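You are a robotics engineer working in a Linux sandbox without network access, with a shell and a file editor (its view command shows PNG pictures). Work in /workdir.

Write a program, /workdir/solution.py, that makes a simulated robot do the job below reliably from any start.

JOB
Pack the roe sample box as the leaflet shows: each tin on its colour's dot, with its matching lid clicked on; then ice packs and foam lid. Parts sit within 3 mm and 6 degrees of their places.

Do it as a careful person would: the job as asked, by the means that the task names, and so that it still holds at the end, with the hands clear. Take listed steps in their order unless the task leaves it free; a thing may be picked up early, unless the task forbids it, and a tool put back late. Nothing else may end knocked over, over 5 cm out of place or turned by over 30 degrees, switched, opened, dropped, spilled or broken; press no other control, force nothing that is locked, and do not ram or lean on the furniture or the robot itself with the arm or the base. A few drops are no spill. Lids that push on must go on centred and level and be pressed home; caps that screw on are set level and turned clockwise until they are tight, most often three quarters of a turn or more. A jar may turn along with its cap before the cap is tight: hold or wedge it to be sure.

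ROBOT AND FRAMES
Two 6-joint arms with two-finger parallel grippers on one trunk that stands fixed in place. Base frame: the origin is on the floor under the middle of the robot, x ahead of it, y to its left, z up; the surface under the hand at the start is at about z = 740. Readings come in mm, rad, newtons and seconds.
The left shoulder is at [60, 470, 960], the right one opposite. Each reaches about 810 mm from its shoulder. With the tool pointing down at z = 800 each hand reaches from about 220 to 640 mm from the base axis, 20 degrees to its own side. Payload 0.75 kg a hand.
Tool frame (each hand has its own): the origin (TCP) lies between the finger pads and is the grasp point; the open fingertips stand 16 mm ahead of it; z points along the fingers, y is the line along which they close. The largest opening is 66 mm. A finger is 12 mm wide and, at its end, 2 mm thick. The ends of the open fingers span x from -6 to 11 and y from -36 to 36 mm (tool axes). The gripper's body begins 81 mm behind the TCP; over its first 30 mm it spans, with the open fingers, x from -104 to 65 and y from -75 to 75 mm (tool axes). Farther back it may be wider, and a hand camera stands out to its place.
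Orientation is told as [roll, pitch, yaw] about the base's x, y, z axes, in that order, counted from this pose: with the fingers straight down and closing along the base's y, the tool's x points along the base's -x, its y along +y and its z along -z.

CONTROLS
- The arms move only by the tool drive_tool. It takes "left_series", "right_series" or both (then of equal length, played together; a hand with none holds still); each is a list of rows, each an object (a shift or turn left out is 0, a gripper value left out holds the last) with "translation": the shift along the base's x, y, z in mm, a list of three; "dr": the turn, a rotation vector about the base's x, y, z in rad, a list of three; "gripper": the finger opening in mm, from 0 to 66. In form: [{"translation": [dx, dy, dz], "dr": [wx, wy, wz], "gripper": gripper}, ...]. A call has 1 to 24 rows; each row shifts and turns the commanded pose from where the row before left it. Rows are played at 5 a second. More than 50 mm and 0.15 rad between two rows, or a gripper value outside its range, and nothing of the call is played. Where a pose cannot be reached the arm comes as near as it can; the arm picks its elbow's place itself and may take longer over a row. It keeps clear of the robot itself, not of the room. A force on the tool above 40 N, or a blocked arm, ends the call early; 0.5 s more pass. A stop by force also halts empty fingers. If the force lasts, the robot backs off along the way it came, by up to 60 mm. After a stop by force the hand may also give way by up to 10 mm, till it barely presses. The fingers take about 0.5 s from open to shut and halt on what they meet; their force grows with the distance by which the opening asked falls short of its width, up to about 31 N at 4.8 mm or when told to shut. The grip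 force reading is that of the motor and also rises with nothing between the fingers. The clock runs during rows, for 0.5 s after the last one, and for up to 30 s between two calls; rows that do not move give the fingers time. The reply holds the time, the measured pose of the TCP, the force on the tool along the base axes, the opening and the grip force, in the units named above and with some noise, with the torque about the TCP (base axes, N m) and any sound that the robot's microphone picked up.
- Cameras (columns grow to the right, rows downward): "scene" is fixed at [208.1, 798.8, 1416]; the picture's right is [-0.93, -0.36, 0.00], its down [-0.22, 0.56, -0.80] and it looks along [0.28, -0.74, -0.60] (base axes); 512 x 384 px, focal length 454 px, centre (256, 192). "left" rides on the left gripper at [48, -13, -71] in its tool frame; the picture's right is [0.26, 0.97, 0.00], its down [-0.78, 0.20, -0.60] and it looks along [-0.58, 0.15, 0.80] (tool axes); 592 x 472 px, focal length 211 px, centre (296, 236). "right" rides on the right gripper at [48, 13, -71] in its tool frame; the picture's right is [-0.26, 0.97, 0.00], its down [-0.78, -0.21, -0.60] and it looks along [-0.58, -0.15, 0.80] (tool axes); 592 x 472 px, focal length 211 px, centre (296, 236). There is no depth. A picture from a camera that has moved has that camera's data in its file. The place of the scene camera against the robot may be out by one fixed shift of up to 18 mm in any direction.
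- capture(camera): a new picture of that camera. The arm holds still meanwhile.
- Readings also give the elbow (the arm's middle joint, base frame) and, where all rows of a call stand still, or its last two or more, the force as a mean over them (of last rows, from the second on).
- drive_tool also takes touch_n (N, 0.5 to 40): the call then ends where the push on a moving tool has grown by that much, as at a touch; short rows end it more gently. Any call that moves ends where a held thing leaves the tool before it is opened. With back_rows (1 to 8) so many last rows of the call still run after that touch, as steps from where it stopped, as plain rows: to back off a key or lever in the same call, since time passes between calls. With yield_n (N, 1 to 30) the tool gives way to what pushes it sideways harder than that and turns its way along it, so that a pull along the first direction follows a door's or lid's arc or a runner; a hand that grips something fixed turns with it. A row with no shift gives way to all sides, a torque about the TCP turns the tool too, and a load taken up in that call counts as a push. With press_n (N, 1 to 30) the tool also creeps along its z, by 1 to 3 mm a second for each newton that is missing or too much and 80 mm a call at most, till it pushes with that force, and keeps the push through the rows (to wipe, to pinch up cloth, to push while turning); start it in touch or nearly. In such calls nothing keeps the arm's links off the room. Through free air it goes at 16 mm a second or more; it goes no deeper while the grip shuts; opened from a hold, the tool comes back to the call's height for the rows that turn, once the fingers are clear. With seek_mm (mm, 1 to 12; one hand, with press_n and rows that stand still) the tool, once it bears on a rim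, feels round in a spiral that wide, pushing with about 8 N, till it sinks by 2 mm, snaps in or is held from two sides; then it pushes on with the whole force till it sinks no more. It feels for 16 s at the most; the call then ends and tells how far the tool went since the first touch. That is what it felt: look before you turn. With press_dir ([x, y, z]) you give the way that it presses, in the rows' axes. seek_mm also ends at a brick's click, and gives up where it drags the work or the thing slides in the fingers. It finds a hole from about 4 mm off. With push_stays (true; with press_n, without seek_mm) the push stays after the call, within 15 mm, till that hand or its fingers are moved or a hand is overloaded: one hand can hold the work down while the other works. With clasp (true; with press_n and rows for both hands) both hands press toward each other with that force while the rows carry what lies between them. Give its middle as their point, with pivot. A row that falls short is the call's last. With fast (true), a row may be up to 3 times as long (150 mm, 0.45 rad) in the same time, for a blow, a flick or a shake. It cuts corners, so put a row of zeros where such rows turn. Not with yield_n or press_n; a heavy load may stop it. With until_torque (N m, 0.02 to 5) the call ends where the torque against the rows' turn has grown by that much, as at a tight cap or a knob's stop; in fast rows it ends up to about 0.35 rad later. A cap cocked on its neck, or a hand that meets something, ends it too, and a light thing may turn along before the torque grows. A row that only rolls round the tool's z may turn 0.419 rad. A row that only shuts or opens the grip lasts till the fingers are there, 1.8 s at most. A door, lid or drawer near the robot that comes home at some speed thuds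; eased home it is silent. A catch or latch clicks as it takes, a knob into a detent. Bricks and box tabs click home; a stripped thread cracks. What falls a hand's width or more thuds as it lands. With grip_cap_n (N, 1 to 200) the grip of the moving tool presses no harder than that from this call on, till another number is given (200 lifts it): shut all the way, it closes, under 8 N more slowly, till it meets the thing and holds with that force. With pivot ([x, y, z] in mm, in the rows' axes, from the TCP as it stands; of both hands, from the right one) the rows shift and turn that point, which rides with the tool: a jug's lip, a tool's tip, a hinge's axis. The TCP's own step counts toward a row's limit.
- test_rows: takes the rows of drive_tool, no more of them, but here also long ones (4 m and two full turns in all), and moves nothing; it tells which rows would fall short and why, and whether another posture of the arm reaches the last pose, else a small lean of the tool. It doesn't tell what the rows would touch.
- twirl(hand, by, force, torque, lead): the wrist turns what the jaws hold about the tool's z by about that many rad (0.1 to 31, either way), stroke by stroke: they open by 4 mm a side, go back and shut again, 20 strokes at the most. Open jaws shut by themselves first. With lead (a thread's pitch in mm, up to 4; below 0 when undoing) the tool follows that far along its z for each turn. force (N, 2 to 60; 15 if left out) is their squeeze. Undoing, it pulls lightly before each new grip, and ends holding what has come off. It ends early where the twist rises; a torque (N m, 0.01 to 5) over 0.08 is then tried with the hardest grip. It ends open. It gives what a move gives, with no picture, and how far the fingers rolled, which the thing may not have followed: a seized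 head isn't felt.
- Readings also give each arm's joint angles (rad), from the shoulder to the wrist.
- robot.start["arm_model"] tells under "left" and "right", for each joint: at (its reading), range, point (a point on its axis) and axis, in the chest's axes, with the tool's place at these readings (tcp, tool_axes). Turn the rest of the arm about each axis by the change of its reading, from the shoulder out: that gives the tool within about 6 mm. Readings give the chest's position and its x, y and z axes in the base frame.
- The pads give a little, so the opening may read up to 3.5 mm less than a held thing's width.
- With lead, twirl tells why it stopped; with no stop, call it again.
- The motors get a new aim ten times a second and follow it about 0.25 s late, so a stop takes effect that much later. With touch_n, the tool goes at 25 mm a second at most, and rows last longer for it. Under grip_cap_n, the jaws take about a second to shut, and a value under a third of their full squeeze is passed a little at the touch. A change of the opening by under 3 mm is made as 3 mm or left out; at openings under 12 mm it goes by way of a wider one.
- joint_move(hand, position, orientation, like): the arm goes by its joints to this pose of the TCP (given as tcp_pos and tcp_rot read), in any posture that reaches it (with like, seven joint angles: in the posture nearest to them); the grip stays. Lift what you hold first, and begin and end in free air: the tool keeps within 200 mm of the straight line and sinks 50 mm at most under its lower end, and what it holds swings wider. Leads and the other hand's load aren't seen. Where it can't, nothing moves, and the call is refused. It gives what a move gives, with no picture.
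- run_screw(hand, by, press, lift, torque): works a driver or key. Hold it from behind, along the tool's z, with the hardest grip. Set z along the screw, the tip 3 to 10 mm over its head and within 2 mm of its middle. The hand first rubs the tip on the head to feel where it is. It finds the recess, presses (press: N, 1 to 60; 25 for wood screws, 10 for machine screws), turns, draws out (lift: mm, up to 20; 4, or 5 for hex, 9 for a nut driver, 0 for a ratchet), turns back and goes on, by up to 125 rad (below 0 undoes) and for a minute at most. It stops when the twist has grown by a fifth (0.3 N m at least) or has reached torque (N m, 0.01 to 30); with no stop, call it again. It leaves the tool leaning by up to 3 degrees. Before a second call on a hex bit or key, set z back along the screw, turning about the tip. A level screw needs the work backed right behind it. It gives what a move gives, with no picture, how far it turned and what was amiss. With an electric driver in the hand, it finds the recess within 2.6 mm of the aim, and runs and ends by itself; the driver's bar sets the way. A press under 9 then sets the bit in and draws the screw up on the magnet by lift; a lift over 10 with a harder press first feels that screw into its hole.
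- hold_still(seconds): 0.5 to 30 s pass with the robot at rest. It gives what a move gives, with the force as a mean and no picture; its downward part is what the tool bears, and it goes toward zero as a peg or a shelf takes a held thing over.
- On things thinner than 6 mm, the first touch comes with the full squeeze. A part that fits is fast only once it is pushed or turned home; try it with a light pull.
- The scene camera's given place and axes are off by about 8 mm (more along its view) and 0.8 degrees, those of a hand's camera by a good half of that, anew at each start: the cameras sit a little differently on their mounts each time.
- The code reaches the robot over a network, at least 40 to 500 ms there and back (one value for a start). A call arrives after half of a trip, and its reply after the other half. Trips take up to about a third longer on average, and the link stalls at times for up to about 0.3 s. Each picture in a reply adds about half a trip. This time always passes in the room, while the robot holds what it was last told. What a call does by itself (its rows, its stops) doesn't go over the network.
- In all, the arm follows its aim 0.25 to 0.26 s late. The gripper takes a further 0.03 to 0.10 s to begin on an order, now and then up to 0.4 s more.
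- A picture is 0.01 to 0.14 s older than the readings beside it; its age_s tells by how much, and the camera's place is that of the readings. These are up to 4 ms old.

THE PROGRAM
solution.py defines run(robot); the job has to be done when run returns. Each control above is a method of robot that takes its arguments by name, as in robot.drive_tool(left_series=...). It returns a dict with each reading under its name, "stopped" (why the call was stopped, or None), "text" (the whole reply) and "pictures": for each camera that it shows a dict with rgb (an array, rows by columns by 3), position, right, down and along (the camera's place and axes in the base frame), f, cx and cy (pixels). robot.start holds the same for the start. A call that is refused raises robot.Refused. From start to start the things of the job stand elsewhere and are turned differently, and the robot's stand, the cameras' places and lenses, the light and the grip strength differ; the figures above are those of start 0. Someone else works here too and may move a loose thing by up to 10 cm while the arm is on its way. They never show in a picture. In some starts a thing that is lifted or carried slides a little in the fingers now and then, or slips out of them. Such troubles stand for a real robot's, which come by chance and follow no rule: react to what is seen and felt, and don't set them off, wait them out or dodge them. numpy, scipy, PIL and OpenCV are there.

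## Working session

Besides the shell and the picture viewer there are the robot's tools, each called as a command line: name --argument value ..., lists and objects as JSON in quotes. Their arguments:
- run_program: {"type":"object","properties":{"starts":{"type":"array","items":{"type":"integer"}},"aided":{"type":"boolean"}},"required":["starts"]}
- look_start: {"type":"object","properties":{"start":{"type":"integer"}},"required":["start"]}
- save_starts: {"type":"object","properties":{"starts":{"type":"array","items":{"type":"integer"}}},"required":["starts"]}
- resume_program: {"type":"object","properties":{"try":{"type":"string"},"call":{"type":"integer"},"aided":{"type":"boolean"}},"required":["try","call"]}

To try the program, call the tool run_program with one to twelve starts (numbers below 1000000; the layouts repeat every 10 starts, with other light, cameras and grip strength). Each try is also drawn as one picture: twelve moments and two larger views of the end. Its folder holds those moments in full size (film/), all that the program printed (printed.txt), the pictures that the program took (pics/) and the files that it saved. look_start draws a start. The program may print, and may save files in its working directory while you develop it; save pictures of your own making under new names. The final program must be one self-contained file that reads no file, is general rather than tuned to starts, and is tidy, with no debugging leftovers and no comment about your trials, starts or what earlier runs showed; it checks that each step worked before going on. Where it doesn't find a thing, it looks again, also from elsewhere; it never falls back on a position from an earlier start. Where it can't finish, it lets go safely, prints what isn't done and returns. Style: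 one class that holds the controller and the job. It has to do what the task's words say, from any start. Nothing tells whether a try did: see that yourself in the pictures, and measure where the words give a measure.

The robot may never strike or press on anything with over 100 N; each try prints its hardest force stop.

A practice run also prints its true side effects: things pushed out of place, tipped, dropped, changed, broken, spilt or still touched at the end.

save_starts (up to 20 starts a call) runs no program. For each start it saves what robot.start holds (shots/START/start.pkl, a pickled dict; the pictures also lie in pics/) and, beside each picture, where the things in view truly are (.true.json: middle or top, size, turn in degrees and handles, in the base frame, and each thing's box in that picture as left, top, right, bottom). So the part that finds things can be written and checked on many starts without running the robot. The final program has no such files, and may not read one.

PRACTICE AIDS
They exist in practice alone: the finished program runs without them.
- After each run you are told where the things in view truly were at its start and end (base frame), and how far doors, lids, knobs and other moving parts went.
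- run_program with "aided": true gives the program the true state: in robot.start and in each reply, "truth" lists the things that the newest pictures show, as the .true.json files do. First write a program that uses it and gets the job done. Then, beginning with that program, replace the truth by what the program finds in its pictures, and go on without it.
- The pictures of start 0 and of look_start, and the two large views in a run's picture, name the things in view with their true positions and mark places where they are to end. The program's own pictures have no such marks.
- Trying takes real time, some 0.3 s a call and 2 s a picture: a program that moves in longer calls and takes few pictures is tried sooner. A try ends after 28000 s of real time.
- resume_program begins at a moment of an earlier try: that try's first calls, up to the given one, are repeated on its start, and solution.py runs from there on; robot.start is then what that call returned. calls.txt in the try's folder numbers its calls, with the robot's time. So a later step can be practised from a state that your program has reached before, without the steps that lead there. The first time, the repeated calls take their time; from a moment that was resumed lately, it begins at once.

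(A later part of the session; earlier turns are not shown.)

```bash
cd /workdir && cat src/c_move.py src/d_plan.py
```

```text
    # ------------------------------------------------------------------ moving

    def keep_readings(self, reply):
        self.reply = reply
        self.snaps += "snap" in reply["text"]
        for hand in HANDS:
            turned = Rotation.from_euler("xyz", reply[hand + "_tcp_rot"]).as_matrix()
            self.read[hand] = pose(reply[hand + "_tcp_pos"], turned) @ TOOL_DOWN
            self.opening[hand] = reply[hand + "_opening"]

    def play(self, hand, rows, **options):
        """Play rows, in as many calls as they need. Gives the reason for a stop, or None."""
        for first in range(0, len(rows), 24):
            self.keep_readings(self.robot.drive_tool(**{hand + "_series": rows[first:first + 24]}, **options))
            if self.reply["stopped"]:
                self.slack[hand] = np.zeros(6)
                break
        return self.reply["stopped"]

    def follow(self, hand, path, rest=0, **options):
        """Lead the tool through true poses, taking up the slack of each joint that turns back."""
        before, taken = self.read[hand], self.slack[hand]
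        joints, rows = self.joints_for(hand, before), []
        for goal in path:
            ahead = self.joints_for(hand, self.read_pose(hand, goal))
            self.slack[hand] = np.clip(self.slack[hand] + 3 * (ahead - joints), -SLACK, SLACK)
            aim = self.forward(hand, ahead + self.slack[hand] - taken)
            step = between(before, aim)
            count = int(max(np.linalg.norm(step[:3]) / 45, np.linalg.norm(step[3:]) / 0.14)) + 1
            rows += [{"translation": (step[:3] / count).tolist(), "dr": (step[3:] / count).tolist()}] * count
            joints, before = ahead, aim
        return self.play(hand, rows + [{}] * rest, **options)

    def straight(self, start, end, stride):
        step = between(start, end)
        count = int(max(np.linalg.norm(step[:3]), 300 * np.linalg.norm(step[3:])) / stride) + 1
        return [nudge(start, step * k / count) for k in range(1, count + 1)]

    def swing(self, hand, start, end, stride=35):
        """A path round the shoulder's axis, on which the wrist doesn't wind up."""
        def polar(tool):
            x, y, _ = tool[:3, 3] - self.shoulder[hand]
            bearing = np.arctan2(y, x)
            twist = wrap(np.arctan2(-tool[0, 1], tool[1, 1]) - bearing)
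            rest = Rotation.from_matrix(turn("z", -bearing - twist) @ tool[:3, :3] @ TOOL_DOWN[:3, :3]).as_rotvec()
            return np.r_[np.hypot(x, y), tool[2, 3], bearing, twist, rest]

        first, last = polar(start), polar(end)
        scale = np.r_[1, 1, max(first[0], last[0]), [280] * 4]
        path = []
        for radius, z, bearing, twist, *rest in np.linspace(first, last, int(np.linalg.norm((last - first) * scale) / stride) + 2)[1:]:
            x, y, _ = self.shoulder[hand] + radius * turn("z", bearing)[:, 0]
            path.append(pose([x, y, z], turn("z", bearing + twist) @ Rotation.from_rotvec(rest).as_matrix()) @ TOOL_DOWN)
        return path

    def detour(self, hand, path):
        """The path, bent up and toward the robot if it comes near the leaflet."""
        points, solids = self.gripper_points(self.opening[hand]), [PLINTH]
        if self.held and self.held.hand == hand:
            points = np.vstack([points, carry(self.held.pose, self.rim(self.held.kind))])
        bulge = abs(np.sin(np.linspace(0, np.pi, len(path) + 1)))[1:] ** 0.7
        paths = [np.array([pose([-back * b, 0, back * b / 2]) @ tool for b, tool in zip(bulge, path)]) for back in (0, 40, 80)]

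        def risk(tools):
            gaps = self.clearance(np.vstack([carry(tool, points) for tool in tools]), solids).reshape(len(tools), -1).min(1)
            return (np.maximum(20 - gaps, 0) ** 2).sum() + 400 * np.isinf(self.strain(hand, tools)).sum()

        return list(min(paths, key=risk))

    def glide(self, hand, goal, stride=12, **options):
        return self.follow(hand, self.straight(self.tool(hand), goal, stride), **options)

    def lower(self, hand, goal):
        """Bring the fingers over a pose and then down to it, by the readings. Gives whether they got there."""
        for _ in range(12):
            miss = between(self.tool(hand), goal)[:3]
            aside = np.hypot(*miss[:2])
            if aside < 2.8 and miss[2] > -1.5:
                return True
            down = 0 if aside > 4 else np.clip(miss[2], -10, 0)
            if self.push(hand) > 16 or self.creep(hand, [*miss[:2], down]):
                break
        return False

    def push(self, hand):
        """How hard the tool bears down, the joints' friction included."""
        return self.reply[hand + "_wrist_force"][2]

    def grip(self, hand, opening, **options):
        self.play(hand, [{"gripper": float(opening)}, {}], **options)

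    def capture(self, hand):
        return self.make_view(hand, self.robot.capture(camera=hand)["pictures"][hand])

    def look(self, hand):
        view = self.capture(hand)
        self.aim_view(view)
        return view

    def creep(self, hand, shift, **options):
        """A short straight step. It has no turn in it, for the wrist follows small turns badly."""
        read = self.read[hand]
        change = self.joints_for(hand, pose(shift) @ read) - self.joints_for(hand, read)
        self.slack[hand] = np.clip(self.slack[hand] + change, -SLACK, SLACK)
        count = int(np.linalg.norm(shift) / 6) + 1
        return self.play(hand, [{"translation": (np.array(shift) / count).tolist()}] * count, **options)

    def bearing(self, hand, point):
        return np.arctan2(*(point[:2] - self.shoulder[hand][:2])[::-1])

    def lowest(self, tool):
        """Height of the lowest point of the fingers and of what they hold."""
        points = np.array([[0.0, 0.0, TIP]])
        if self.held:
            points = np.vstack([points, carry(self.held.pose, corners(*SIZE[self.held.kind][:2], 0))])
        return carry(tool, points)[:, 2].min()

    def travel(self, hand, goal):
        """Go up, across and down to a pose, with the other arm out of the way."""
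        for other in set(HANDS) - {hand} - self.parked:
            self.park(other)
        self.parked.discard(hand)
        self.cross(hand, goal)

    def cross(self, hand, goal):
        start = self.tool(hand)
        level = CLEAR + (SIZE["cover"][2] if any(kind == "cover" for kind, _ in self.packed()) else 0)
        first, last = (raised(tool, max(level - self.lowest(tool), 0)) for tool in (start, goal))
        if np.linalg.norm(between(start, goal) * [1, 1, 0, 100, 100, 100]) < 15:
            first = last = start if start[2, 3] > goal[2, 3] else goal
        rise = self.straight(start, first, 20)
        stop = self.follow(hand, rise + rise[-1:] + self.detour(hand, self.swing(hand, first, last)), rest=1)
        if not stop and last[2, 3] > goal[2, 3] + 1:
            stop = self.glide(hand, goal, rest=1)
        if stop:
            raise RuntimeError(f"the {hand} arm was stopped: {stop}")

    def park(self, hand):
        self.cross(hand, pointing([*(self.shoulder[hand][:2] + [290, 0]), TABLE + 240], 0, 0))
        self.parked.add(hand)

    def push_direction(self, hand):
        """The way to shift the aim so that the soft arm pushes straight down, in mm for each newton."""
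        tip = carry(self.read[hand], [0, 0, TIP])
        frames = self.links(hand, self.joints_for(hand, self.read[hand]))[1:]
        levers = np.array([np.cross(axes[:, k], tip - origin) for (origin, axes), k in zip(frames, (2, 1, 1, 0, 1, 0))])
        return -levers.T @ (levers[:, 2] / STIFFNESS) / 1000

    # ------------------------------------------------------------------ planning

    @staticmethod
    def gripper_points(opening):
        """Points on the outside of the gripper, in the tool's frame."""
        points = []
        for back in (0, 6, 12, 18, 26, 40, 56, 72):
            inner, outer, thick = np.minimum([4.8 + 0.35 * back, 4.8 + 0.21 * back, 2.4 + 0.4 * back], [25, 20, 28])
            for side in (-1, 1):
                points += [(x * inner, side * (opening / 2 + 0.1 * back), TIP - back) for x in (-1, 1)]
                points += [(x * outer, side * (opening / 2 + thick), TIP - back) for x in (-1, 0, 1)]
        points += [(x, y, z) for x in (-25, 25) for y in range(-75, 76, 15) for z in (-72, -110)]
        points += [(x, y, z) for x, z in ((42, -68), (60, -68), (65, -88), (65, -111)) for y in (-24, -8, 8, 24)]
        points += [(x, y, z) for x, z in ((-60, -81), (-85, -81), (-104, -90), (-115, -115)) for y in (-24, 0, 24)]
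        return np.array(points + [(x, y, -170) for x in (-35, 35) for y in (-35, 35)], float)

    @staticmethod
    def rim(kind):
        """Points round a thing's underside."""
        a, b, _ = SIZE[kind]
        edges = [ring(0, 0, 0, a, 12)] if kind in ROUND else [line(*corners(a, b, 0)[[k - 1, k]], 9) for k in range(4)]
        return np.vstack(edges)[:, :3]

    def obstacles(self, without=None):
        """Upright solids, each as (pose, half length, half width, height, radius of its corners)."""
        box, (a, b, height) = self.box_pose(), SIZE["box"]
        solids = [PLINTH, (box, a, b, BOX_DECK, 0)]
        for side in (-1, 1):
            solids.append((box @ pose([side * (a - BOX_WALL / 2), 0, 0]), BOX_WALL / 2, b, height, 0))
            solids.append((box @ pose([0, side * (b - BOX_WALL / 2), 0]), a, BOX_WALL / 2, height, 0))
        for kind, place in self.packed() + [(thing.kind, thing.pose) for thing in self.things if thing is not without]:
            solids.append((place, *SIZE[kind], SIZE[kind][0] if kind in ROUND else 0))
            if kind == "cover":
                solids.append((place, *HANDLE, 0))
        return solids

    def clearance(self, points, solids):
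        """How far each point is from the nearest solid or the leaflet; 25 at the most."""
        cells = np.clip(((points[:, :2] - self.grid[0, 0, :2]) / CELL).astype(int), 0, np.array(self.bare.shape) - 1)
        sheet = self.leaflet[cells[:, 0], cells[:, 1]]
        gaps = np.where(sheet > 0, np.minimum((points[:, 2] - TABLE - sheet) / LEAFLET_SLOPE, 25), 25)
        for place, a, b, height, radius in solids:
            near = (points[:, 2] < place[2, 3] + height + 25) & (abs(points[:, :2] - place[:2, 3]) < np.hypot(a, b) + 25).all(1)
            local = (points[near] - place[:3, 3]) @ place[:3, :3]
            over = abs(local[:, :2]) - [a - radius, b - radius]
            aside = np.linalg.norm(np.maximum(over, 0), axis=1) + np.minimum(over.max(1), 0) - radius
            above = local[:, 2] - height
            gap = np.hypot(np.maximum(aside, 0), np.maximum(above, 0)) + np.minimum(np.maximum(aside, above), 0)
            gaps[near] = np.minimum(gaps[near], gap)
        return gaps

    def strain(self, hand, tools):
        """How hard each of some poses is for the arm; infinite where it is out of reach."""
        joints = self.joints_for(hand, tools)
        margin = np.minimum(joints - JOINT_LOW, JOINT_HIGH - joints).min(-1)
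        stretch = np.maximum(1.3 - joints[..., 2], 0)
        cost = 0.06 / (np.maximum(margin, 0) + 0.04) + 0.2 * (joints[..., 3] ** 2 + joints[..., 5] ** 2) + 6 * stretch ** 2
        return np.where(margin > 0, cost, np.inf)

    def rate(self, hand, places, holds, opening, solids):
        """Cost of the tool's pose for each place of a thing (rows) and each hold on it (columns)."""
        tools = (places[:, None] @ holds[None]).reshape(-1, 4, 4)
        cost = np.maximum(self.strain(hand, tools), self.strain(hand, raised(tools, 85)))
        able = np.isfinite(cost)
        if able.any():
            points = self.gripper_points(opening) @ np.swapaxes(tools[able, :3, :3], 1, 2) + tools[able, None, :3, 3]
            gaps = self.clearance(points.reshape(-1, 3), solids).reshape(points.shape[:2]).min(1)
            free = (gaps > 0) & (points[..., 2].min(1) > TABLE)
            cost[able] += np.where(free, 10 / (np.maximum(gaps, 0) + 2), np.inf)
        return cost.reshape(len(places), len(holds))

    @staticmethod
    def alike(kind, place, free=False):
        """The poses in which a thing looks the same, or with free, those of any heading."""
        count = 24 if kind in ROUND or free else 2
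        return np.array([place @ pose(rotation=turn("z", 2 * np.pi * k / count)) for k in range(count)])

    @staticmethod
    def holds(kind):
        """Ways to take a thing: the tool's poses on it before and after the grip has aligned it, and their costs."""
        tilts = np.radians(np.arange(0 if kind in ROUND else -45, 51, 5))
        slides = (0, -20, 20, -40, 40) if kind == "pack" else (0, -15, 15) if kind == "cover" else (0,)
        sides = np.radians((0, -8, 8, -16, 16) if kind == "pack" else (0,))
        ways = [(tilt, slide, side) for tilt in tilts for slide in slides for side in sides]
        before = [pointing([slide, 0, GRASP[kind][0]], 0, tilt, side) for tilt, slide, side in ways]
        after = [pointing([slide, 0, GRASP[kind][0]], 0, tilt) for tilt, slide, _ in ways]
        return np.array(before), np.array(after), np.array([2 * t ** 2 + abs(s) / 12 + 40 * abs(a) for t, s, a in ways])

    def due(self):
        """The open steps of the first kind that isn't all in; among them the order is free."""
        left = [step for step in self.steps if not step.done]
        return [step for step in left if step.kind == left[0].kind]

    def rate_seat(self, hand, step, holds):
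        """The poses in which a thing can take its seat, and the cost of each of them with each hold."""
        places = self.alike(step.kind, self.box_pose() @ step.seat)
        return places, self.rate(hand, places, holds, GRASP[step.kind][1] + step.let_go, self.obstacles())

    def seating(self, colour):
        """For each hand, the cost of seating a thing of the kind that is due with each hold."""
        steps = [step for step in self.due() if step.colour == colour]
        after = self.holds(steps[0].kind)[1]
        return {hand: np.min([self.rate_seat(hand, step, after)[1].min(0) for step in steps], 0) for hand in HANDS}

    def choose_grasp(self, kind, place, solids, seating):
        """The best way to take a thing. For a change of grip on the way, a hold that leans a little reaches widest."""
        before, after, costs = self.holds(kind)
        relay = RELAY_COST + 20 * (np.arccos(np.clip(-after[:, 2, 2], -1, 1)) - 0.35) ** 2
        places, best = self.alike(kind, place), Record(cost=np.inf, hand=None, direct=False)
        for hand in HANDS:
            total = self.rate(hand, places, before, GRASP[kind][2], solids) + costs + np.minimum(seating[hand], relay)
            which, way = np.unravel_index(total.argmin(), total.shape)
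            if total[which, way] < best.cost:
                best = Record(cost=total[which, way], hand=hand, place=places[which], hold=before[way],
                              direct=seating[hand][way] < relay[way])
        return best

    def choose_spot(self):
        """A free spot on the table for the held thing, from which it can best go on to its seat; or None."""
        held, solids, seating = self.held, self.obstacles(), self.seating(self.held.colour)
        (_, b, _), (_, after, hold_costs) = SIZE[held.kind], self.holds(held.kind)
        bare = cv2.morphologyEx(self.bare.astype(np.uint8), cv2.MORPH_CLOSE, np.ones((5, 5)))
        room = CELL * cv2.distanceTransform(bare, cv2.DIST_L2, 3)[::8, ::8].ravel()
        points = self.grid[::8, ::8].reshape(-1, 3) + [0, 0, TABLE]
        grown = [(place, a + 50, b + 50, height, radius + 50) for place, a, b, height, radius in solids]
        room = np.minimum(room, self.clearance(points, grown) + 50) - b
        free = (room > 18) & self.surely_table[::8, ::8].ravel()
        points, room = points[free], room[free]

        def ease(hand, holds):
            facing = np.array([pose(point, turn("z", self.bearing(hand, point))) for point in points])
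            tools = (facing[:, None] @ holds).reshape(-1, 4, 4)
            return np.maximum(self.strain(hand, tools), self.strain(hand, raised(tools, 85))).reshape(len(points), -1)

        promise = ease(held.hand, self.alike(held.kind, np.eye(4)) @ inverse(held.pose)).min(1) + 60 / room
        onward = {hand: hold_costs + np.minimum(seating[hand], RELAY_COST * (1 + (hand == held.hand))) for hand in HANDS}
        promise += np.min([(ease(hand, after) + onward[hand]).min(1) for hand in HANDS], 0)
        best, tried, rim = (np.inf, None), 0, self.rim(held.kind)
        for point in points[np.argsort(promise)[:100]]:
            places = self.alike(held.kind, pose(point), free=True)
            costs = self.rate(held.hand, places, inverse(held.pose)[None], GRASP[held.kind][2], solids)[:, 0]
            costs += [20 / gap if gap > 12 else np.inf for gap in (self.clearance(carry(p, rim), solids).min() for p in places)]
            for which in np.argsort(costs)[:1 if held.kind in ROUND else 8]:
                if costs[which] < best[0]:
                    grasp = self.choose_grasp(held.kind, places[which], solids, seating)
                    onward = grasp.cost if grasp.direct or grasp.hand != held.hand else min(grasp.cost + RELAY_COST, 100)
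                    best = min(best, (costs[which] + onward, places[which]), key=lambda one: one[0])
                    tried += 1
            if tried > 24 and best[0] < RELAY_COST or tried > 100:
                break
        return best[1]

    def viewpoint(self, hand, target, height, twist=0.0):
        """A pose from which the hand's camera has a point in its clear field, as steeply as it can; or None."""
        for tilt in np.radians(np.arange(0, 56, 5)):
            bearing = self.bearing(hand, target) + twist
            tool = pointing([0, 0, 0], bearing, tilt)
            ray = (tool @ self.mount[hand])[:3, :3] @ [0, -0.6, 1]
            tool[:3, 3] = target + ray * height / ray[2] - tool[:3, :3] @ self.mount[hand][:3, 3]
            gaps = self.clearance(carry(tool, self.gripper_points(WIDE)), self.obstacles())
            if self.strain(hand, tool) < 2.5 and gaps.min() > 20:
                return tool
        return None
```

```bash
cd /workdir && cat src/e_survey.py src/f_job.py
```

```text
    # ------------------------------------------------------------------ looking round

    def sweep(self, hand, shift):
        """Pictures of the table on two arcs round a shoulder, the camera's wide way along the arm."""
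        inward, views = (1 if hand == "right" else -1), []
        for radius, twist, bearings in ((430, 1.4, np.linspace(-15, 72, 7)), (545, -1.4, np.linspace(70, -12, 8))):
            for bearing in inward * np.radians(bearings + 6 * shift):
                tip = self.shoulder[hand] + (radius - 25 * abs(shift)) * turn("z", bearing)[:, 0]
                self.travel(hand, pointing([*tip[:2], TABLE + 215], bearing + inward * twist * (-1 if shift else 1), 0))
                views.append(self.capture(hand))
        return views

    def find_box(self, views):
        """Find the box, and calibrate both arms by it. Gives the further pictures taken."""
        for view in views:
            self.aim_view(view)
            view.score, view.box = self.spot_box(view)
        best = max(views, key=lambda view: view.score)
        if best.score < 1.2:
            raise RuntimeError("the box was not found")
        self.box_found, closer = best.box, []
        for hand in sorted(HANDS, key=lambda one: one != best.hand):
            for height, twist in ((250, 0.0), (210, 0.45), (190, -0.45)):
                tool = self.viewpoint(hand, carry(self.box_pose(), [0, 0, BOX_DECK]), height, twist)
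                if tool is not None:
                    self.travel(hand, tool)
                    closer.append(self.look(hand))
                    closer[-1].score, closer[-1].box = self.spot_box(closer[-1])
        votes, calibrated = {pocket: Counter() for pocket in POCKETS}, set()
        for view in sorted(views + closer, key=lambda view: -view.score):
            self.aim_view(view)
            view.score, box = self.spot_box(view)
            clear = view.score > 1.2 and distance(box, self.box_pose()) < 60
            if (clear or view.hand in calibrated) and self.sight_box(view, box if clear else None):
                calibrated.add(view.hand)
                for pocket in POCKETS:
                    dot = self.box_pose() @ pose([*pocket, BOX_FLOOR])
                    if view.score > 2.5 and view.camera[2, 3] - dot[2, 3] > 1.2 * distance(view.camera, dot):
                        votes[pocket][self.colour_of(view, "dot", dot, self.cover_up(view))] += 1
        self.dots = {pocket: max(COLOURS, key=votes[pocket].__getitem__) for pocket in POCKETS}
        if Counter(self.dots.values()) != Counter(COLOURS * 2):
            raise RuntimeError("the dots could not be read")
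        return closer

    def survey(self, shift=0.0):
        """Look over the whole table; the first time, also calibrate cameras and arms."""
        views = []
        for hand in HANDS:
            mine = self.sweep(hand, shift)
            if not self.steps and not self.calibrate_camera(hand, mine):
                raise RuntimeError(f"the {hand} camera could not be calibrated")
            views += mine
        if not self.steps:
            views += self.find_box(views)
        self.bare[:] = self.pale[:] = False
        for view in views:
            self.aim_view(view)
            self.take_stock(view)
        self.spot_cover(views)
        if not self.steps:
            points = np.vstack([thing.pose[:3, 3] for thing in self.things] + [carry(self.box_pose(), corners(*SIZE["box"]))])
            cells = (points[:, 1::-1] - self.grid[0, 0, 1::-1]) / CELL
            self.surely_table = cv2.fillConvexPoly(self.bare * np.uint8(0), cv2.convexHull(cells.astype(np.int32)), 1) > 0

    # ------------------------------------------------------------------ taking and placing

    def look_round(self, point):
        """Take stock of the table round a point."""
        hand = min(HANDS, key=lambda one: abs(np.linalg.norm(point[:2] - self.shoulder[one][:2]) - 450))
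        for twist in (0.9, 0.0, -0.9):
            tool = self.viewpoint(hand, point, 230, twist)
            if tool is not None:
                self.travel(hand, tool)
                self.take_stock(self.look(hand))

    def choose_thing(self):
        """Of the things that are due, the one that is easiest to pack, and how to take it. While there is none, look again."""
        due = self.due()
        for shift in (None, 1.0, -1.0):
            if shift:
                self.survey(shift)
            seating = {colour: self.seating(colour) for colour in {step.colour for step in due}}
            ways = [(self.choose_grasp(thing.kind, thing.pose, self.obstacles(thing), seating[thing.colour]), thing)
                    for thing in self.things if thing.kind == due[0].kind and thing.colour in seating]
            if ways and min(grasp.cost for grasp, _ in ways) < np.inf:
                return min(ways, key=lambda way: way[0].cost)
        raise LookupError("none was found within reach")

    def pick(self):
        """Take the next thing from the table, looking again on the way down."""
        grasp, thing = self.choose_thing()
        hand, place, kind, colour = grasp.hand, grasp.place, thing.kind, thing.colour
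        if kind == "cover":
            self.inspect(hand, grasp.hold)
        self.travel(hand, raised(place @ grasp.hold, 75))
        self.grip(hand, WIDE)
        for search, height in ((12, 45), (5, 22), (4, None)):
            view = self.look(hand)
            self.take_stock(view)
            fit = self.sight_thing(view, kind, place, search)
            if not fit.sound or (fit.kind, fit.colour) != (kind, colour):
                self.forget(thing)
                self.enter(view, fit) if fit.sound else self.look_round(place[:3, 3])
                raise RuntimeError("it was not where it had been seen")
            place = thing.pose = upright(self.learn(view, fit), TABLE)
            if np.isinf(self.rate(hand, place[None], grasp.hold[None], GRASP[kind][2], self.obstacles(thing))):
                raise RuntimeError("something is in the way")
            if height and self.glide(hand, raised(place @ grasp.hold, height), stride=8, rest=1):
                raise RuntimeError("the fingers met something")
        self.take(hand, thing, grasp.hold, GRASP[kind][2])
        self.forget(thing)
        self.bare |= self.footprint(kind, place, 4)

    def take(self, hand, thing, hold, opening):
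        """Go down round a thing from just above it, and shut the fingers on it."""
        if abs(self.opening[hand] - opening) > 2:
            self.grip(hand, opening)
        if not self.lower(hand, thing.pose @ hold):
            raise RuntimeError("the fingers did not get round it")
        self.grip(hand, 0)
        if not -4 < self.opening[hand] - GRASP[thing.kind][1] < 1:
            self.grip(hand, opening)
            raise RuntimeError("the grip missed")
        sits = inverse(self.tool(hand)) @ thing.pose
        pitch = np.arctan2(sits[0, 2], -sits[2, 2])
        self.held = Record(hand=hand, kind=thing.kind, colour=thing.colour, tries=0,
                           pose=pose(sits[:3, 3] * [1, 0, 1], turn("y", -pitch) @ TOOL_DOWN[:3, :3]))

    def carrying(self):
        """The true pose of the held thing."""
        return self.tool(self.held.hand) @ self.held.pose

    def sink(self, goal):
        """Lower the held thing to a pose; gives how far above it something stopped it."""
        self.creep(self.held.hand, between(self.carrying(), goal)[:3])
        return self.carrying()[2, 3] - goal[2, 3]

    def let_go(self, opening):
        """Open the fingers and draw them off upward. Gives the pose in which the thing was left."""
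        hand, place = self.held.hand, self.carrying()
        self.grip(hand, opening)
        self.held = None
        self.glide(hand, raised(self.tool(hand), 45), stride=8, rest=1)
        return place

    def set_down(self):
        """Stand the held thing on the table, where it can be taken in a better way."""
        held, place = self.held, self.choose_spot()
        if place is None:
            raise LookupError("there is no room to change the grip")
        self.travel(held.hand, raised(place @ inverse(held.pose), 70))
        view = self.look(held.hand)
        self.sight_held(view)
        self.take_stock(view)
        self.glide(held.hand, raised(place @ inverse(held.pose), 12), stride=8, rest=1)
        if not any(self.sink(raised(place, height)) > 3 for height in (4, -1, -5, -9, -13)):
            self.bare &= ~self.footprint(held.kind, place, 40)
            raise RuntimeError("the table was not felt")
        place = upright(self.let_go(GRASP[held.kind][2]), TABLE)
        self.bare &= ~self.footprint(held.kind, place)
        self.things.append(Record(kind=held.kind, colour=held.colour, pose=place, weight=0.05, doubt=0.0,
                                  votes=Counter({(held.kind, held.colour): 0.1})))

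    def align(self):
        """Measure the held thing against the box, in one picture."""
        view = self.look(self.held.hand)
        if not self.sight_held(view):
            raise RuntimeError("it does not show in the fingers")
        return self.sight_box(view)

    def insert(self, step, seat):
        """Lower the held thing into its seat, given in the box's frame. Gives whether it went in.

        The way down is a slope on which no joint turns back, so that friction doesn't spoil the last small steps.
        """
        hand, place = self.held.hand, self.box_pose() @ seat
        axes = turn("z", self.bearing(hand, place[:3, 3]))
        wrist, forearm = self.links(hand, self.joints_for(hand, place @ inverse(self.held.pose)))[4]
        by_shoulder, by_elbow = (-arm[2] / np.hypot(*arm[:2]) for arm in (wrist - self.shoulder[hand], forearm[:, 0]))
        side = np.copysign(0.3, axes[:, 1] @ (self.box_pose() - place)[:3, 3])
        slope = axes @ [min(0.7 * by_shoulder + 0.3 * by_elbow, 0.3), side, 0]

        def level(height):
            return pose(slope * max(height - 1, 0) + [0, 0, step.gate + height]) @ self.box_pose() @ seat

        self.travel(hand, level(48) @ inverse(self.held.pose))
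        self.align()
        self.glide(hand, level(29) @ inverse(self.held.pose), stride=6, rest=1)
        self.align()
        for _ in range(3):
            askew = between(self.carrying(), level(0))[3:]
            if np.hypot(*askew[:2]) < 0.025 and (step.kind in ROUND or abs(askew[2]) < 0.005):
                break
            self.glide(hand, level(29) @ inverse(self.held.pose), stride=6, rest=1)
            self.align()
        for height in (22, 16, 11):
            self.sink(level(height))
        self.align()
        for height in (7, 4, 1):
            self.sink(level(height))
        self.align()
        self.loosen_box()
        if not any(self.sink(level(-7)) < 3.5 for _ in range(2)):
            self.play(hand, [{}] * 3, press_n=6, seek_mm=4, press_dir=[0, 0, -1])
        if self.carrying()[2, 3] > level(-3.5)[2, 3]:
            return False
        return any(self.sink(raised(upright(self.carrying(), level(0)[2, 3]), -step.gate - 0.5)) < 3.5 for _ in range(3))

    def press(self, hand, step):
        """Press a lid home with the closed fingertips, straight down on its middle. Gives whether it clicked."""
        self.grip(hand, 0)
        tool, top = self.tool(hand), carry(self.box_pose() @ step.seat, [0, 0, SIZE["lid"][2] + 1])
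        tips = carry(tool, [[-4.8, 0, TIP], [4.8, 0, TIP]])
        tip = tips.mean(0) if abs(tool[2, 0]) < 0.1 else tips[tips[:, 2].argmin()]
        goal = pose(top - tip) @ tool
        self.glide(hand, raised(goal, 12), stride=8, rest=1)
        self.glide(hand, raised(goal, -2), stride=5, rest=1)
        way, pushed, snaps = self.push_direction(hand), 0.0, self.snaps
        for force in (12, 18, 23, 27, 30, 33, 36):
            more = np.clip(force - self.push(hand), 0, 8)
            stop = self.creep(hand, way * more)
            pushed = 0.0 if stop else pushed + more
            if stop or self.snaps > snaps:
                break
        self.creep(hand, -way * pushed)
        self.loosen_box()
        self.glide(hand, raised(goal, 35), stride=8, rest=1)
        return self.snaps > snaps

    def check_seat(self, hand, step):
        """See how a thing that was let go has come to rest in the box. Gives whether it sits well."""
        for rise in (0, 25, 25):
            if rise:
                self.glide(hand, raised(self.tool(hand), rise), rest=1)
            view = self.look(hand)
            self.sight_box(view)
            found = self.sight_seated(view, step)
            if found is not None:
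                step.found = found
                return distance(found, step.seat) < 4.5 and found[2, 3] < step.seat[2, 3] + 6 and lean(found) < 0.1
        raise LookupError("it does not show in its seat")

    def put_in(self):
        """Seat the held thing and check it, or set it down for a new grip."""
        held, ways = self.held, []
        for step in self.due():
            if step.colour == held.colour:
                places, costs = self.rate_seat(held.hand, step, inverse(held.pose)[None])
                ways.append((costs.min(), step, places[costs.argmin()]))
        cost, step, place = min(ways, key=lambda way: way[0])
        if cost > RELAY_COST + 3 or held.tries == len(RETRY_SHIFTS):
            return self.set_down()
        seat, snaps = inverse(self.box_pose()) @ place @ pose([*RETRY_SHIFTS[held.tries], 0]), self.snaps
        held.tries += 1
        if not self.insert(step, seat):
            raise RuntimeError("it did not go in")
        opening = GRASP[step.kind][1] + step.let_go
        self.let_go(opening)
        step.found = step.seat
        for _ in range(3):
            if not self.check_seat(held.hand, step):
                break
            if step.kind != "lid" or self.press(held.hand, step) or self.snaps > snaps:
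                step.found, step.done = step.seat, True
                return
        held.pose, hold = upright(self.box_pose() @ pose(step.found[:3, 3], seat[:3, :3]), TABLE + step.found[2, 3]), inverse(held.pose)
        step.found = None
        self.take(held.hand, held, hold, opening)
        raise RuntimeError("it did not sit well")

    def inspect(self, hand, hold):
        """A last look into the box, from where the hand will bring the foam lid, which hides the box from it."""
        places, costs = self.rate_seat(hand, self.steps[-1], hold[None])
        if np.isfinite(costs.min()):
            for height in (70, 30):
                self.travel(hand, raised(places[costs.argmin()] @ hold, height))
                self.sight_box(self.look(hand))

    # ------------------------------------------------------------------ the job

    def list_steps(self):
        """What goes where, in the leaflet's order."""
        seats = [(kind, self.dots[pocket], pose([*pocket, SEAT[kind][0]])) for kind in ROUND for pocket in POCKETS]
        seats += [("pack", None, pose([x, 0, SEAT["pack"][0]], turn("z", np.pi / 2))) for x in SLOTS]
        seats += [("cover", None, pose([0, 0, SEAT["cover"][0]]))]
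        self.steps = [Record(kind=kind, colour=colour, seat=seat, gate=SEAT[kind][1], let_go=SEAT[kind][2],
                             found=None, done=False)
                      for kind, colour, seat in seats]

    def recover(self, trouble):
        """After a mishap: see whether the thing is still in the fingers."""
        if self.held and self.opening[self.held.hand] < GRASP[self.held.kind][1] - 6:
            place, self.held = self.carrying(), None
            self.look_round(upright(place, TABLE)[:3, 3])

    def work(self):
        self.survey()
        self.list_steps()
        goes = Counter()
        while self.due():
            done = sum(step.done for step in self.steps)
            goes[done] += 1
            if goes[done] > PATIENCE:
                raise LookupError("it failed too often")
            try:
                if self.held is None:
                    self.pick()
                self.put_in()
            except RuntimeError as trouble:
                self.recover(trouble)
        for hand in set(HANDS) - self.parked:
            self.park(hand)
```

```bash
cd /workdir && cat dev.py x4.py build.py ed.py sm.py o2.py u2.py u3.py rec.py t5.py; ls runs v | head -100
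```

```text
import pickle,time,copy
np.set_printoptions(suppress=True,linewidth=200,precision=2)
class Tap:
    def __init__(s,robot): s.r=robot;s.start=robot.start;s.Refused=robot.Refused;s.n=0;s.f=open('calls.pkl','wb');pickle.dump(s.start,s.f);s.last=s.start
    def __getattr__(s,name):
        def call(**k):
            rep=getattr(s.r,name)(**k);s.n+=1;s.last=rep
            slim={a:b for a,b in rep.items() if a!='pictures'};slim['pictures']={c:{a:(cv2.imencode('.png',b)[1] if a=='rgb' else b) for a,b in p.items()} for c,p in rep.get('pictures',{}).items()}
            pickle.dump((name,k,slim),s.f);s.f.flush();return rep
        return call
LOG=open('log.txt','w')
def log(*a): print(*a,file=LOG,flush=True)
def hold_pose(at,yaw,tilt):
    R=turn('z',yaw)@turn('y',-tilt)@TOOL_DOWN[:3,:3]
    return pose(np.array(at,float)-TIP*R[:,2],R)
def up(p,z): return nudge(p,np.array([0,0,z,0,0,0.]))
def instrument(p,r):
    D=[1,1,1,57.3,57.3,57.3];stack=[]
    def wrapm(name,pre=None,post=None):
        f=getattr(p,name)
        def g(*a,**k):
            if pre: log(r.n,name,pre(*a,**k))
            try: o=f(*a,**k)
            except Exception as e:
                if pre: log(r.n,name,'RAISED',repr(e))
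                raise
            if post:
                s=post(o,*a,**k)
                if s is not None: log(r.n,' ',name,s)
            return o
        setattr(p,name,g)
    def F(h): return 'F%s op%.1f %s %s'%(np.array(p.reply[h+'_wrist_force']).round(),p.opening[h],(p.reply['stopped'] or '')[:90],' '.join(l for l in p.reply['text'].split('\n') if 'heard' in l.lower()))
    def truth_rel(kind,at):
        T=r.last.get('truth')
        if not T: return ''
        T=T['things'] if isinstance(T,dict) else T
        B=[t for t in T if 'sample' in t['name']]
        if not B: return ''
        c=np.array(B[0]['centre'][:2]+[740.]);e=at-p.box_pose()[:3,3]+[0,0,SIZE[kind][2]/2 if kind!='cover' else 22]
        C=[t for t in T if {'tin':'roe tin','lid':'tin lid','pack':'pack','cover':'box lid'}[kind] in t['name']]
        if not C: return ''
        m=min(C,key=lambda t:np.linalg.norm(t['centre']-c-e));return 'est-true %s'%(e-(m['centre']-c)).round(1)
    last={}
    FF=open('fits.pkl','wb')
    def fitpost(o,view,kind,*a,**k):
        if kind!='fingers': pickle.dump((r.n,kind,{a:getattr(view,a) for a in ('hand','camera','f','centre','opening','read')},{a:b for a,b in vars(o).items()},p.mount,p.balance),FF);FF.flush()
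        if kind not in last or o.count>last[kind].count: last[kind]=o
    def q(kind):
        o=last.pop(kind,None);return '-' if o is None else '%.2f/%d'%(o.share,o.count)
    wrapm('fit',post=fitpost);wrapm('look',post=lambda o,*a:last.clear())
    cur={}
    def inspre(step,seat): cur['step']=step;return '%s %s %s'%(step.kind,step.seat[:2,3],p.held.hand)
    def alignpost(o):
        c=p.carrying();s=p.box_pose()@cur['step'].seat;h=p.held.hand;ax=turn('z',p.bearing(h,c[:3,3]))
        return '%s box %s cont %s held %s rel(rad,tan,z) %s lean %.1f yaw %.1f inhand %s %s'%(o,q('box'),q('contents'),q(p.held.kind),((c-s)[:3,3]@ax).round(1),np.degrees(lean(c)),np.degrees(wrap(heading(c)-heading(s),np.pi)),p.held.pose[:3,3].round(1),truth_rel(p.held.kind,c[:3,3]))
    wrapm('insert',inspre,lambda o,*a:o);wrapm('align',post=alignpost)
    wrapm('sink',post=lambda o,g:'%s %s'%((between(g,p.carrying())*D).round(1),F(p.held.hand)))
    wrapm('choose_thing',post=lambda o:'%s %s %s %s cost %.1f tilt %.0f'%(o[1].kind,o[1].colour,o[1].pose[:2,3].round(),o[0].hand,o[0].cost,np.degrees(np.arccos(-o[0].hold[2,2]*.999999))))
    wrapm('pick',lambda:'',lambda o:'held %s op %.1f'%(p.held.pose[:3,3].round(1),p.opening[p.held.hand]))
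    wrapm('learn',post=lambda o,v,f:'%s %.2f/%d/%.2f sur %.1f step %s'%(f.kind,f.share,f.count,f.shown,f.surprise,(f.step*D).round(1)) if hasattr(f,'kind') else None)
    wrapm('lower',post=lambda o,h,g,**k:'%s %s %s'%(o,(between(g,p.tool(h))*D).round(1),F(h)))
    wrapm('set_down',lambda:'');wrapm('choose_spot',post=lambda o:None if o is None else o[:2,3])
    wrapm('press',lambda h,s:cur.update(press=1) or '',lambda o,*a:cur.update(press=0) or o)
    wrapm('creep',post=lambda o,h,*a,**k:'%s %s'%(((p.tool(h)[:3,3]-(p.box_pose()@cur['step'].seat)[:3,3])).round(1),F(h)) if cur.get('press') else None)
    wrapm('sight_seated',post=lambda o,v,s:'box %s top %s %s %s'%(q('box'),q(s.kind+' top'),None if o is None else (between(s.seat,o)*D).round(1),'' if o is None else truth_rel(s.kind,(p.box_pose()@o)[:3,3])))
    wrapm('detour',post=lambda o,h,pa:'%.0f'%max(distance(a,b) for a,b in zip(o,pa)) if max(distance(a,b) for a,b in zip(o,pa))>1 else None)
    wrapm('recover',lambda t:repr(t));wrapm('look_round',lambda x:x);wrapm('survey',lambda *a:a)
    wrapm('play',post=lambda o,h,*a,**k:F(h) if o or 'heard' in p.reply['text'] else None)
def run(robot):
    import traceback
    r=Tap(robot);p=Packer(r);instrument(p,r)
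    try: p.work()
    except Exception as e: log(traceback.format_exc());print(r.n,repr(e))
    print(r.n,'done',sum(s.done for s in p.steps))
import sys,glob
def source(): return ''.join(open(f).read() for f in sorted(glob.glob('/workdir/src/*.py')))
if __name__=='__main__':
    open('/workdir/solution.py','w').write(source()+''.join('\n\n'+open(f).read() for f in sys.argv[1:]))
def sub(f,*pairs):
    f=f if '/' in f or f.endswith('.py') and not f[1]=='_' else '/workdir/src/'+f;s=open(f).read()
    for a,b in pairs:
        assert s.count(a)==1,(f,s.count(a),a);s=s.replace(a,b)
    open(f,'w').write(s)
def between(f,a,b,new):
    f=f if '/' in f or f.endswith('.py') and not f[1]=='_' else '/workdir/src/'+f;s=open(f).read()
    i=s.index(a);j=s.index(b,i+1) if b else len(s);open(f,'w').write(s[:i]+new+s[j:])
import sys,re,glob,collections
for d in sorted(sum((glob.glob('/workdir/runs/%s*'%a) for a in sys.argv[1:]),[])):
    L=open(d+'/log.txt').read().split('\n');out=[];cur=None
    for l in L:
        w=l.split()
        if len(w)<2: continue
        if w[1]=='choose_thing': out.append('|%s %s%s%s%s'%(w[0],w[2][0].upper(),w[3][0] if w[3]!='None' else '',[x for x in w if x in('left','right')][0][0],w[-1]))
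        elif w[1]=='recover': out.append('!'+'-'.join(l.split("'")[1].split()[-2:]))
        elif w[1]=='set_down' and 'RAISED' not in l: out.append('sd')
        elif w[1]=='play': out.append('seek' if 'sank' in l or 'felt' in l or 'feel' in l else '' if 'heard: snap' in l and 'stopped' not in l else 'PLAY('+l.split('op',1)[1][5:70].strip()+')')
        elif w[1]=='survey': out.append('SURVEY')
        elif w[1]=='press' and len(w)>2 and w[2]=='False': out.append('noclick')
        elif 'Error' in l and 'RAISED' not in l: out.append(l[:80])
    print(d[-11:],' '.join(x for x in out if x)[:int(1500)])
# replay only the survey of a recorded run; keep state and views
from t5 import *
def calls(d,N):
    f=open(glob.glob('/workdir/runs/%s*'%d)[0]+'/calls.pkl','rb');out=[('start',{},pickle.load(f))]
    for i in range(N):
        n,k,r=pickle.load(f)
        for p in r['pictures'].values(): p['rgb']=cv2.imdecode(p['rgb'],1)
        out.append((n,k,r))
    return out
class Replay:
    def __init__(s,C): s.C=C;s.start=C[0][2];s.i=0;s.last=s.start
    def drive_tool(s,**k):
        if s.C[s.i+1][0]=='drive_tool': s.i+=1;s.last=s.C[s.i][2]
        return s.last
    def capture(s,camera):
        s.i+=1
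        while s.C[s.i][0]!='capture' or s.C[s.i][1]['camera']!=camera: s.i+=1
        return s.C[s.i][2]
def survey(d):
    p=Packer(Replay(calls(d,100)));V=[];f=p.take_stock;p.take_stock=lambda v:(V.append(v),f(v));p.survey();p.list_steps();del p.take_stock
    return p,V
def save(p,name): pickle.dump({k:v for k,v in vars(p).items() if k not in('robot','reply')},open('/workdir/v/st_%s.pkl'%name,'wb'))
def state(name):
    p=Packer.__new__(Packer);vars(p).update(pickle.load(open('/workdir/v/st_%s.pkl'%name,'rb')));return p
RUNS={0:'015_start0',1:'016_start1',2:'016_start2',3:'016_start3',4:'015_start4',5:'016_start5',6:'016_start6',7:'015_start7',8:'012_start8',9:'016_start9'}
if __name__=='__main__':
    ims=[]
    for n in map(int,sys.argv[1:]):
        p,V=survey(RUNS[n]);report(p,n);save(p,n)
        yes=np.zeros(p.bare.shape);al=yes.copy()
        for v in V:
            eye=v.camera[:3,3];steep=np.linalg.norm(p.grid[...,:2]-eye[:2],axis=2)<0.9*(eye[2]-TABLE)
            yes+=steep*(p.from_above(v,v.masks[0]&(v.boxed==0),TABLE)>.5);al+=steep*(p.from_above(v,v.boxed==0,TABLE)>.5)
        im=themap(p).copy();fr=(yes/np.maximum(al,1))[::-1,::-1];m=(im==[120,0,0]).all(2);im[m]=np.c_[120+135*fr[m],200*fr[m]**2,0*fr[m]];ims.append(im[:,:560])
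    mont(ims,2,'v/a.png',1)
from t5 import *
from rec import load
class Run:
    def __init__(s,d):
        s.C=load(d)
        try: s.fits,s.mount,s.balance=pickle.load(open('/workdir/v/fits_%s.pkl'%d,'rb'))
        except FileNotFoundError:
            f=open(glob.glob('/workdir/runs/%s*'%d)[0]+'/fits.pkl','rb');s.fits=[]
            while True:
                try: e=pickle.load(f)
                except Exception: break
                s.fits.append(e[:4]);s.mount,s.balance=e[4:6]
        s.p=Packer(Record(start=s.C[0][2]));s.p.mount=s.mount;s.p.balance=s.balance
    def get(s,n,kind):
        F=[f for f in s.fits if f[0]==n and f[1]==kind];f=max(F,key=lambda f:f[3]['count'])
        v=Record(**f[2]);v.backdrop=None;v.rgb=s.C[n][2]['pictures'][v.hand]['rgb'].astype(np.float32)*s.balance[v.hand];return v,Record(**f[3])
def draw(view,o,size=150,scale=4,dots=True):
    im=np.clip(view.rgb[...,::-1],0,255).astype(np.uint8)
    c=(o.pixels.min(0)+o.pixels.max(0))/2
    x0,y0=(c-size/2).astype(int);M=np.array([[scale,0,-scale*x0+(scale-1)/2],[0,scale,-scale*y0+(scale-1)/2]],float)
    im=cv2.warpAffine(im,M,(int(size*scale),)*2,flags=cv2.INTER_CUBIC)
    if dots:
      for p,k in zip(o.pixels,o.good): cv2.circle(im,tuple((M@np.r_[p,1]).round().astype(int).tolist()),1,(0,255,0) if k else (0,0,255),-1)
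    return im
from u2 import *
def show(R,n,kinds):
    im=None
    for kind in kinds:
        try: v,o=R.get(n,kind)
        except ValueError: continue
        if im is None: im=np.ascontiguousarray(np.clip(v.rgb[...,::-1],0,255).astype(np.uint8));cv2.putText(im,str(n),(4,20),0,.7,(255,0,255),2)
        if hasattr(o,'pixels'):
            for p,k in zip(o.pixels,o.good): cv2.circle(im,tuple(p.round().astype(int).tolist()),2 if kind=='box' else 1,(0,200,0) if k else (0,0,255),-1)
    return im
if __name__=='__main__':
    ims=[];R=None
    for a in sys.argv[1:]:
        if '_' in a: R=Run(a)
        else:
            n=max(f[0] for f in R.fits if f[0]<=int(a));ims.append(show(R,n,{f[1] for f in R.fits if f[0]==n}))
    mont(ims,2,'v/a.png',1)
import pickle,sys,cv2,numpy as np,glob
from mont import mont
def load(d):
    d=glob.glob('/workdir/runs/%s*'%d)[0] if not d.startswith('/') else d
    f=open(d+'/calls.pkl','rb');out=[('start',{},pickle.load(f))]
    while True:
        try: n,k,r=pickle.load(f)
        except Exception: return out
        for p in r['pictures'].values(): p['rgb']=cv2.imdecode(p['rgb'],1)
        out.append((n,k,r))
if __name__=='__main__':
    C=load(sys.argv[1]);ims=[]
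    for n in map(int,sys.argv[4:]):
        while C[n][0]!='capture': n-=1
        im=np.ascontiguousarray(list(C[n][2]['pictures'].values())[0]['rgb'][:340,60:520,::-1] if sys.argv[3][0]=='c' else list(C[n][2]['pictures'].values())[0]['rgb'][...,::-1]);cv2.putText(im,str(n),(4,20),0,.7,(255,0,255),2);ims.append(im)
    mont(ims,int(sys.argv[2]),'/workdir/v/a.png',float(sys.argv[3].lstrip('c')))
import pickle,sys,glob,numpy as np,build,cv2,time
exec(build.source())
from truth import truth
from mont import mont
np.set_printoptions(suppress=True,linewidth=200,precision=2)
def state(d):
    p=Packer.__new__(Packer);vars(p).update(pickle.load(open(glob.glob('/workdir/runs/%s*'%d)[0]+'/state.pkl','rb')));return p
def report(p,n):
    T=truth(n%20);tb=[t for t in T if 'sample' in t['name']][0];G=pose(tb['centre'][:2]+[740],turn('z',-np.pi/2))@inverse(p.box_pose());s='';used=[]
    for th in p.things:
        c=(G@th.pose)[:3,3];m=min(T,key=lambda t:np.hypot(*(c[:2]-t['centre'][:2])));e=np.hypot(*(c[:2]-m['centre'][:2]))
        nm={'tin':'%s roe tin'%th.colour,'lid':'%s tin lid'%th.colour,'pack':'small ice pack','cover':'foam box lid'}[th.kind]
        if nm!=m['name'] or e>25: s+=' [BAD %s %s w%.3f near %s %.0f]'%(nm,c[:2].round(),th.weight,m['name'],e)
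        else: used.append(m);s+=' %s%.0f'%(th.kind[0],e)+('/%.0f'%np.degrees(wrap(heading(G@th.pose)-np.radians(m['yaw']),np.pi)) if th.kind not in ROUND else '')
    print(n,len(p.things),s,'MISSING',[(t['name'],t['centre'][:2]) for t in T if t not in used and t is not tb])
def themap(p):
    im=np.ascontiguousarray(np.dstack([p.bare*120,p.pale*120,(p.leaflet>0)*(80+p.leaflet*.6)]).astype(np.uint8))
    for t in p.things: im[p.footprint(t.kind,t.pose)]={'tin':(0,255,255),'lid':(255,0,255),'pack':(255,255,0),'cover':(255,255,255)}[t.kind]
    im[p.footprint('box',p.box_pose())]=(200,200,200)
    return im[::-1,::-1]
if __name__=='__main__':
    ims=[]
    for n in (3,4,5,8):
        p=state('009_start%d'%n);report(p,n);ims.append(themap(p));print(p.dots,p.box_pose()[:3,3])
    mont(ims,2,'v/a.png',1)
runs:
002_start4
003_start0
004_start0
004_start10
005_start0
006_start0
006_start1
006_start16
006_start17
006_start18
006_start19
006_start2
006_start3
006_start4
006_start5
007_start3
008_start3
009_start3
009_start4
009_start5
009_start8
010_start4
010_start8
011_start4
011_start8
012_start4
012_start7
012_start8
013_start8
014_start8
015_start0
015_start4
015_start7
016_start1
016_start2
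016_start3
016_start5
016_start6
016_start9

v:
a.png
cams3.pkl
cams5.pkl
fits_010_start8.pkl
h0.png
h1.png
leaf.png
m.png
rows.pkl
sc0.png
sc1.png
sc2.png
st_2.pkl
st_6.pkl
st_8.pkl
st_9.pkl
```

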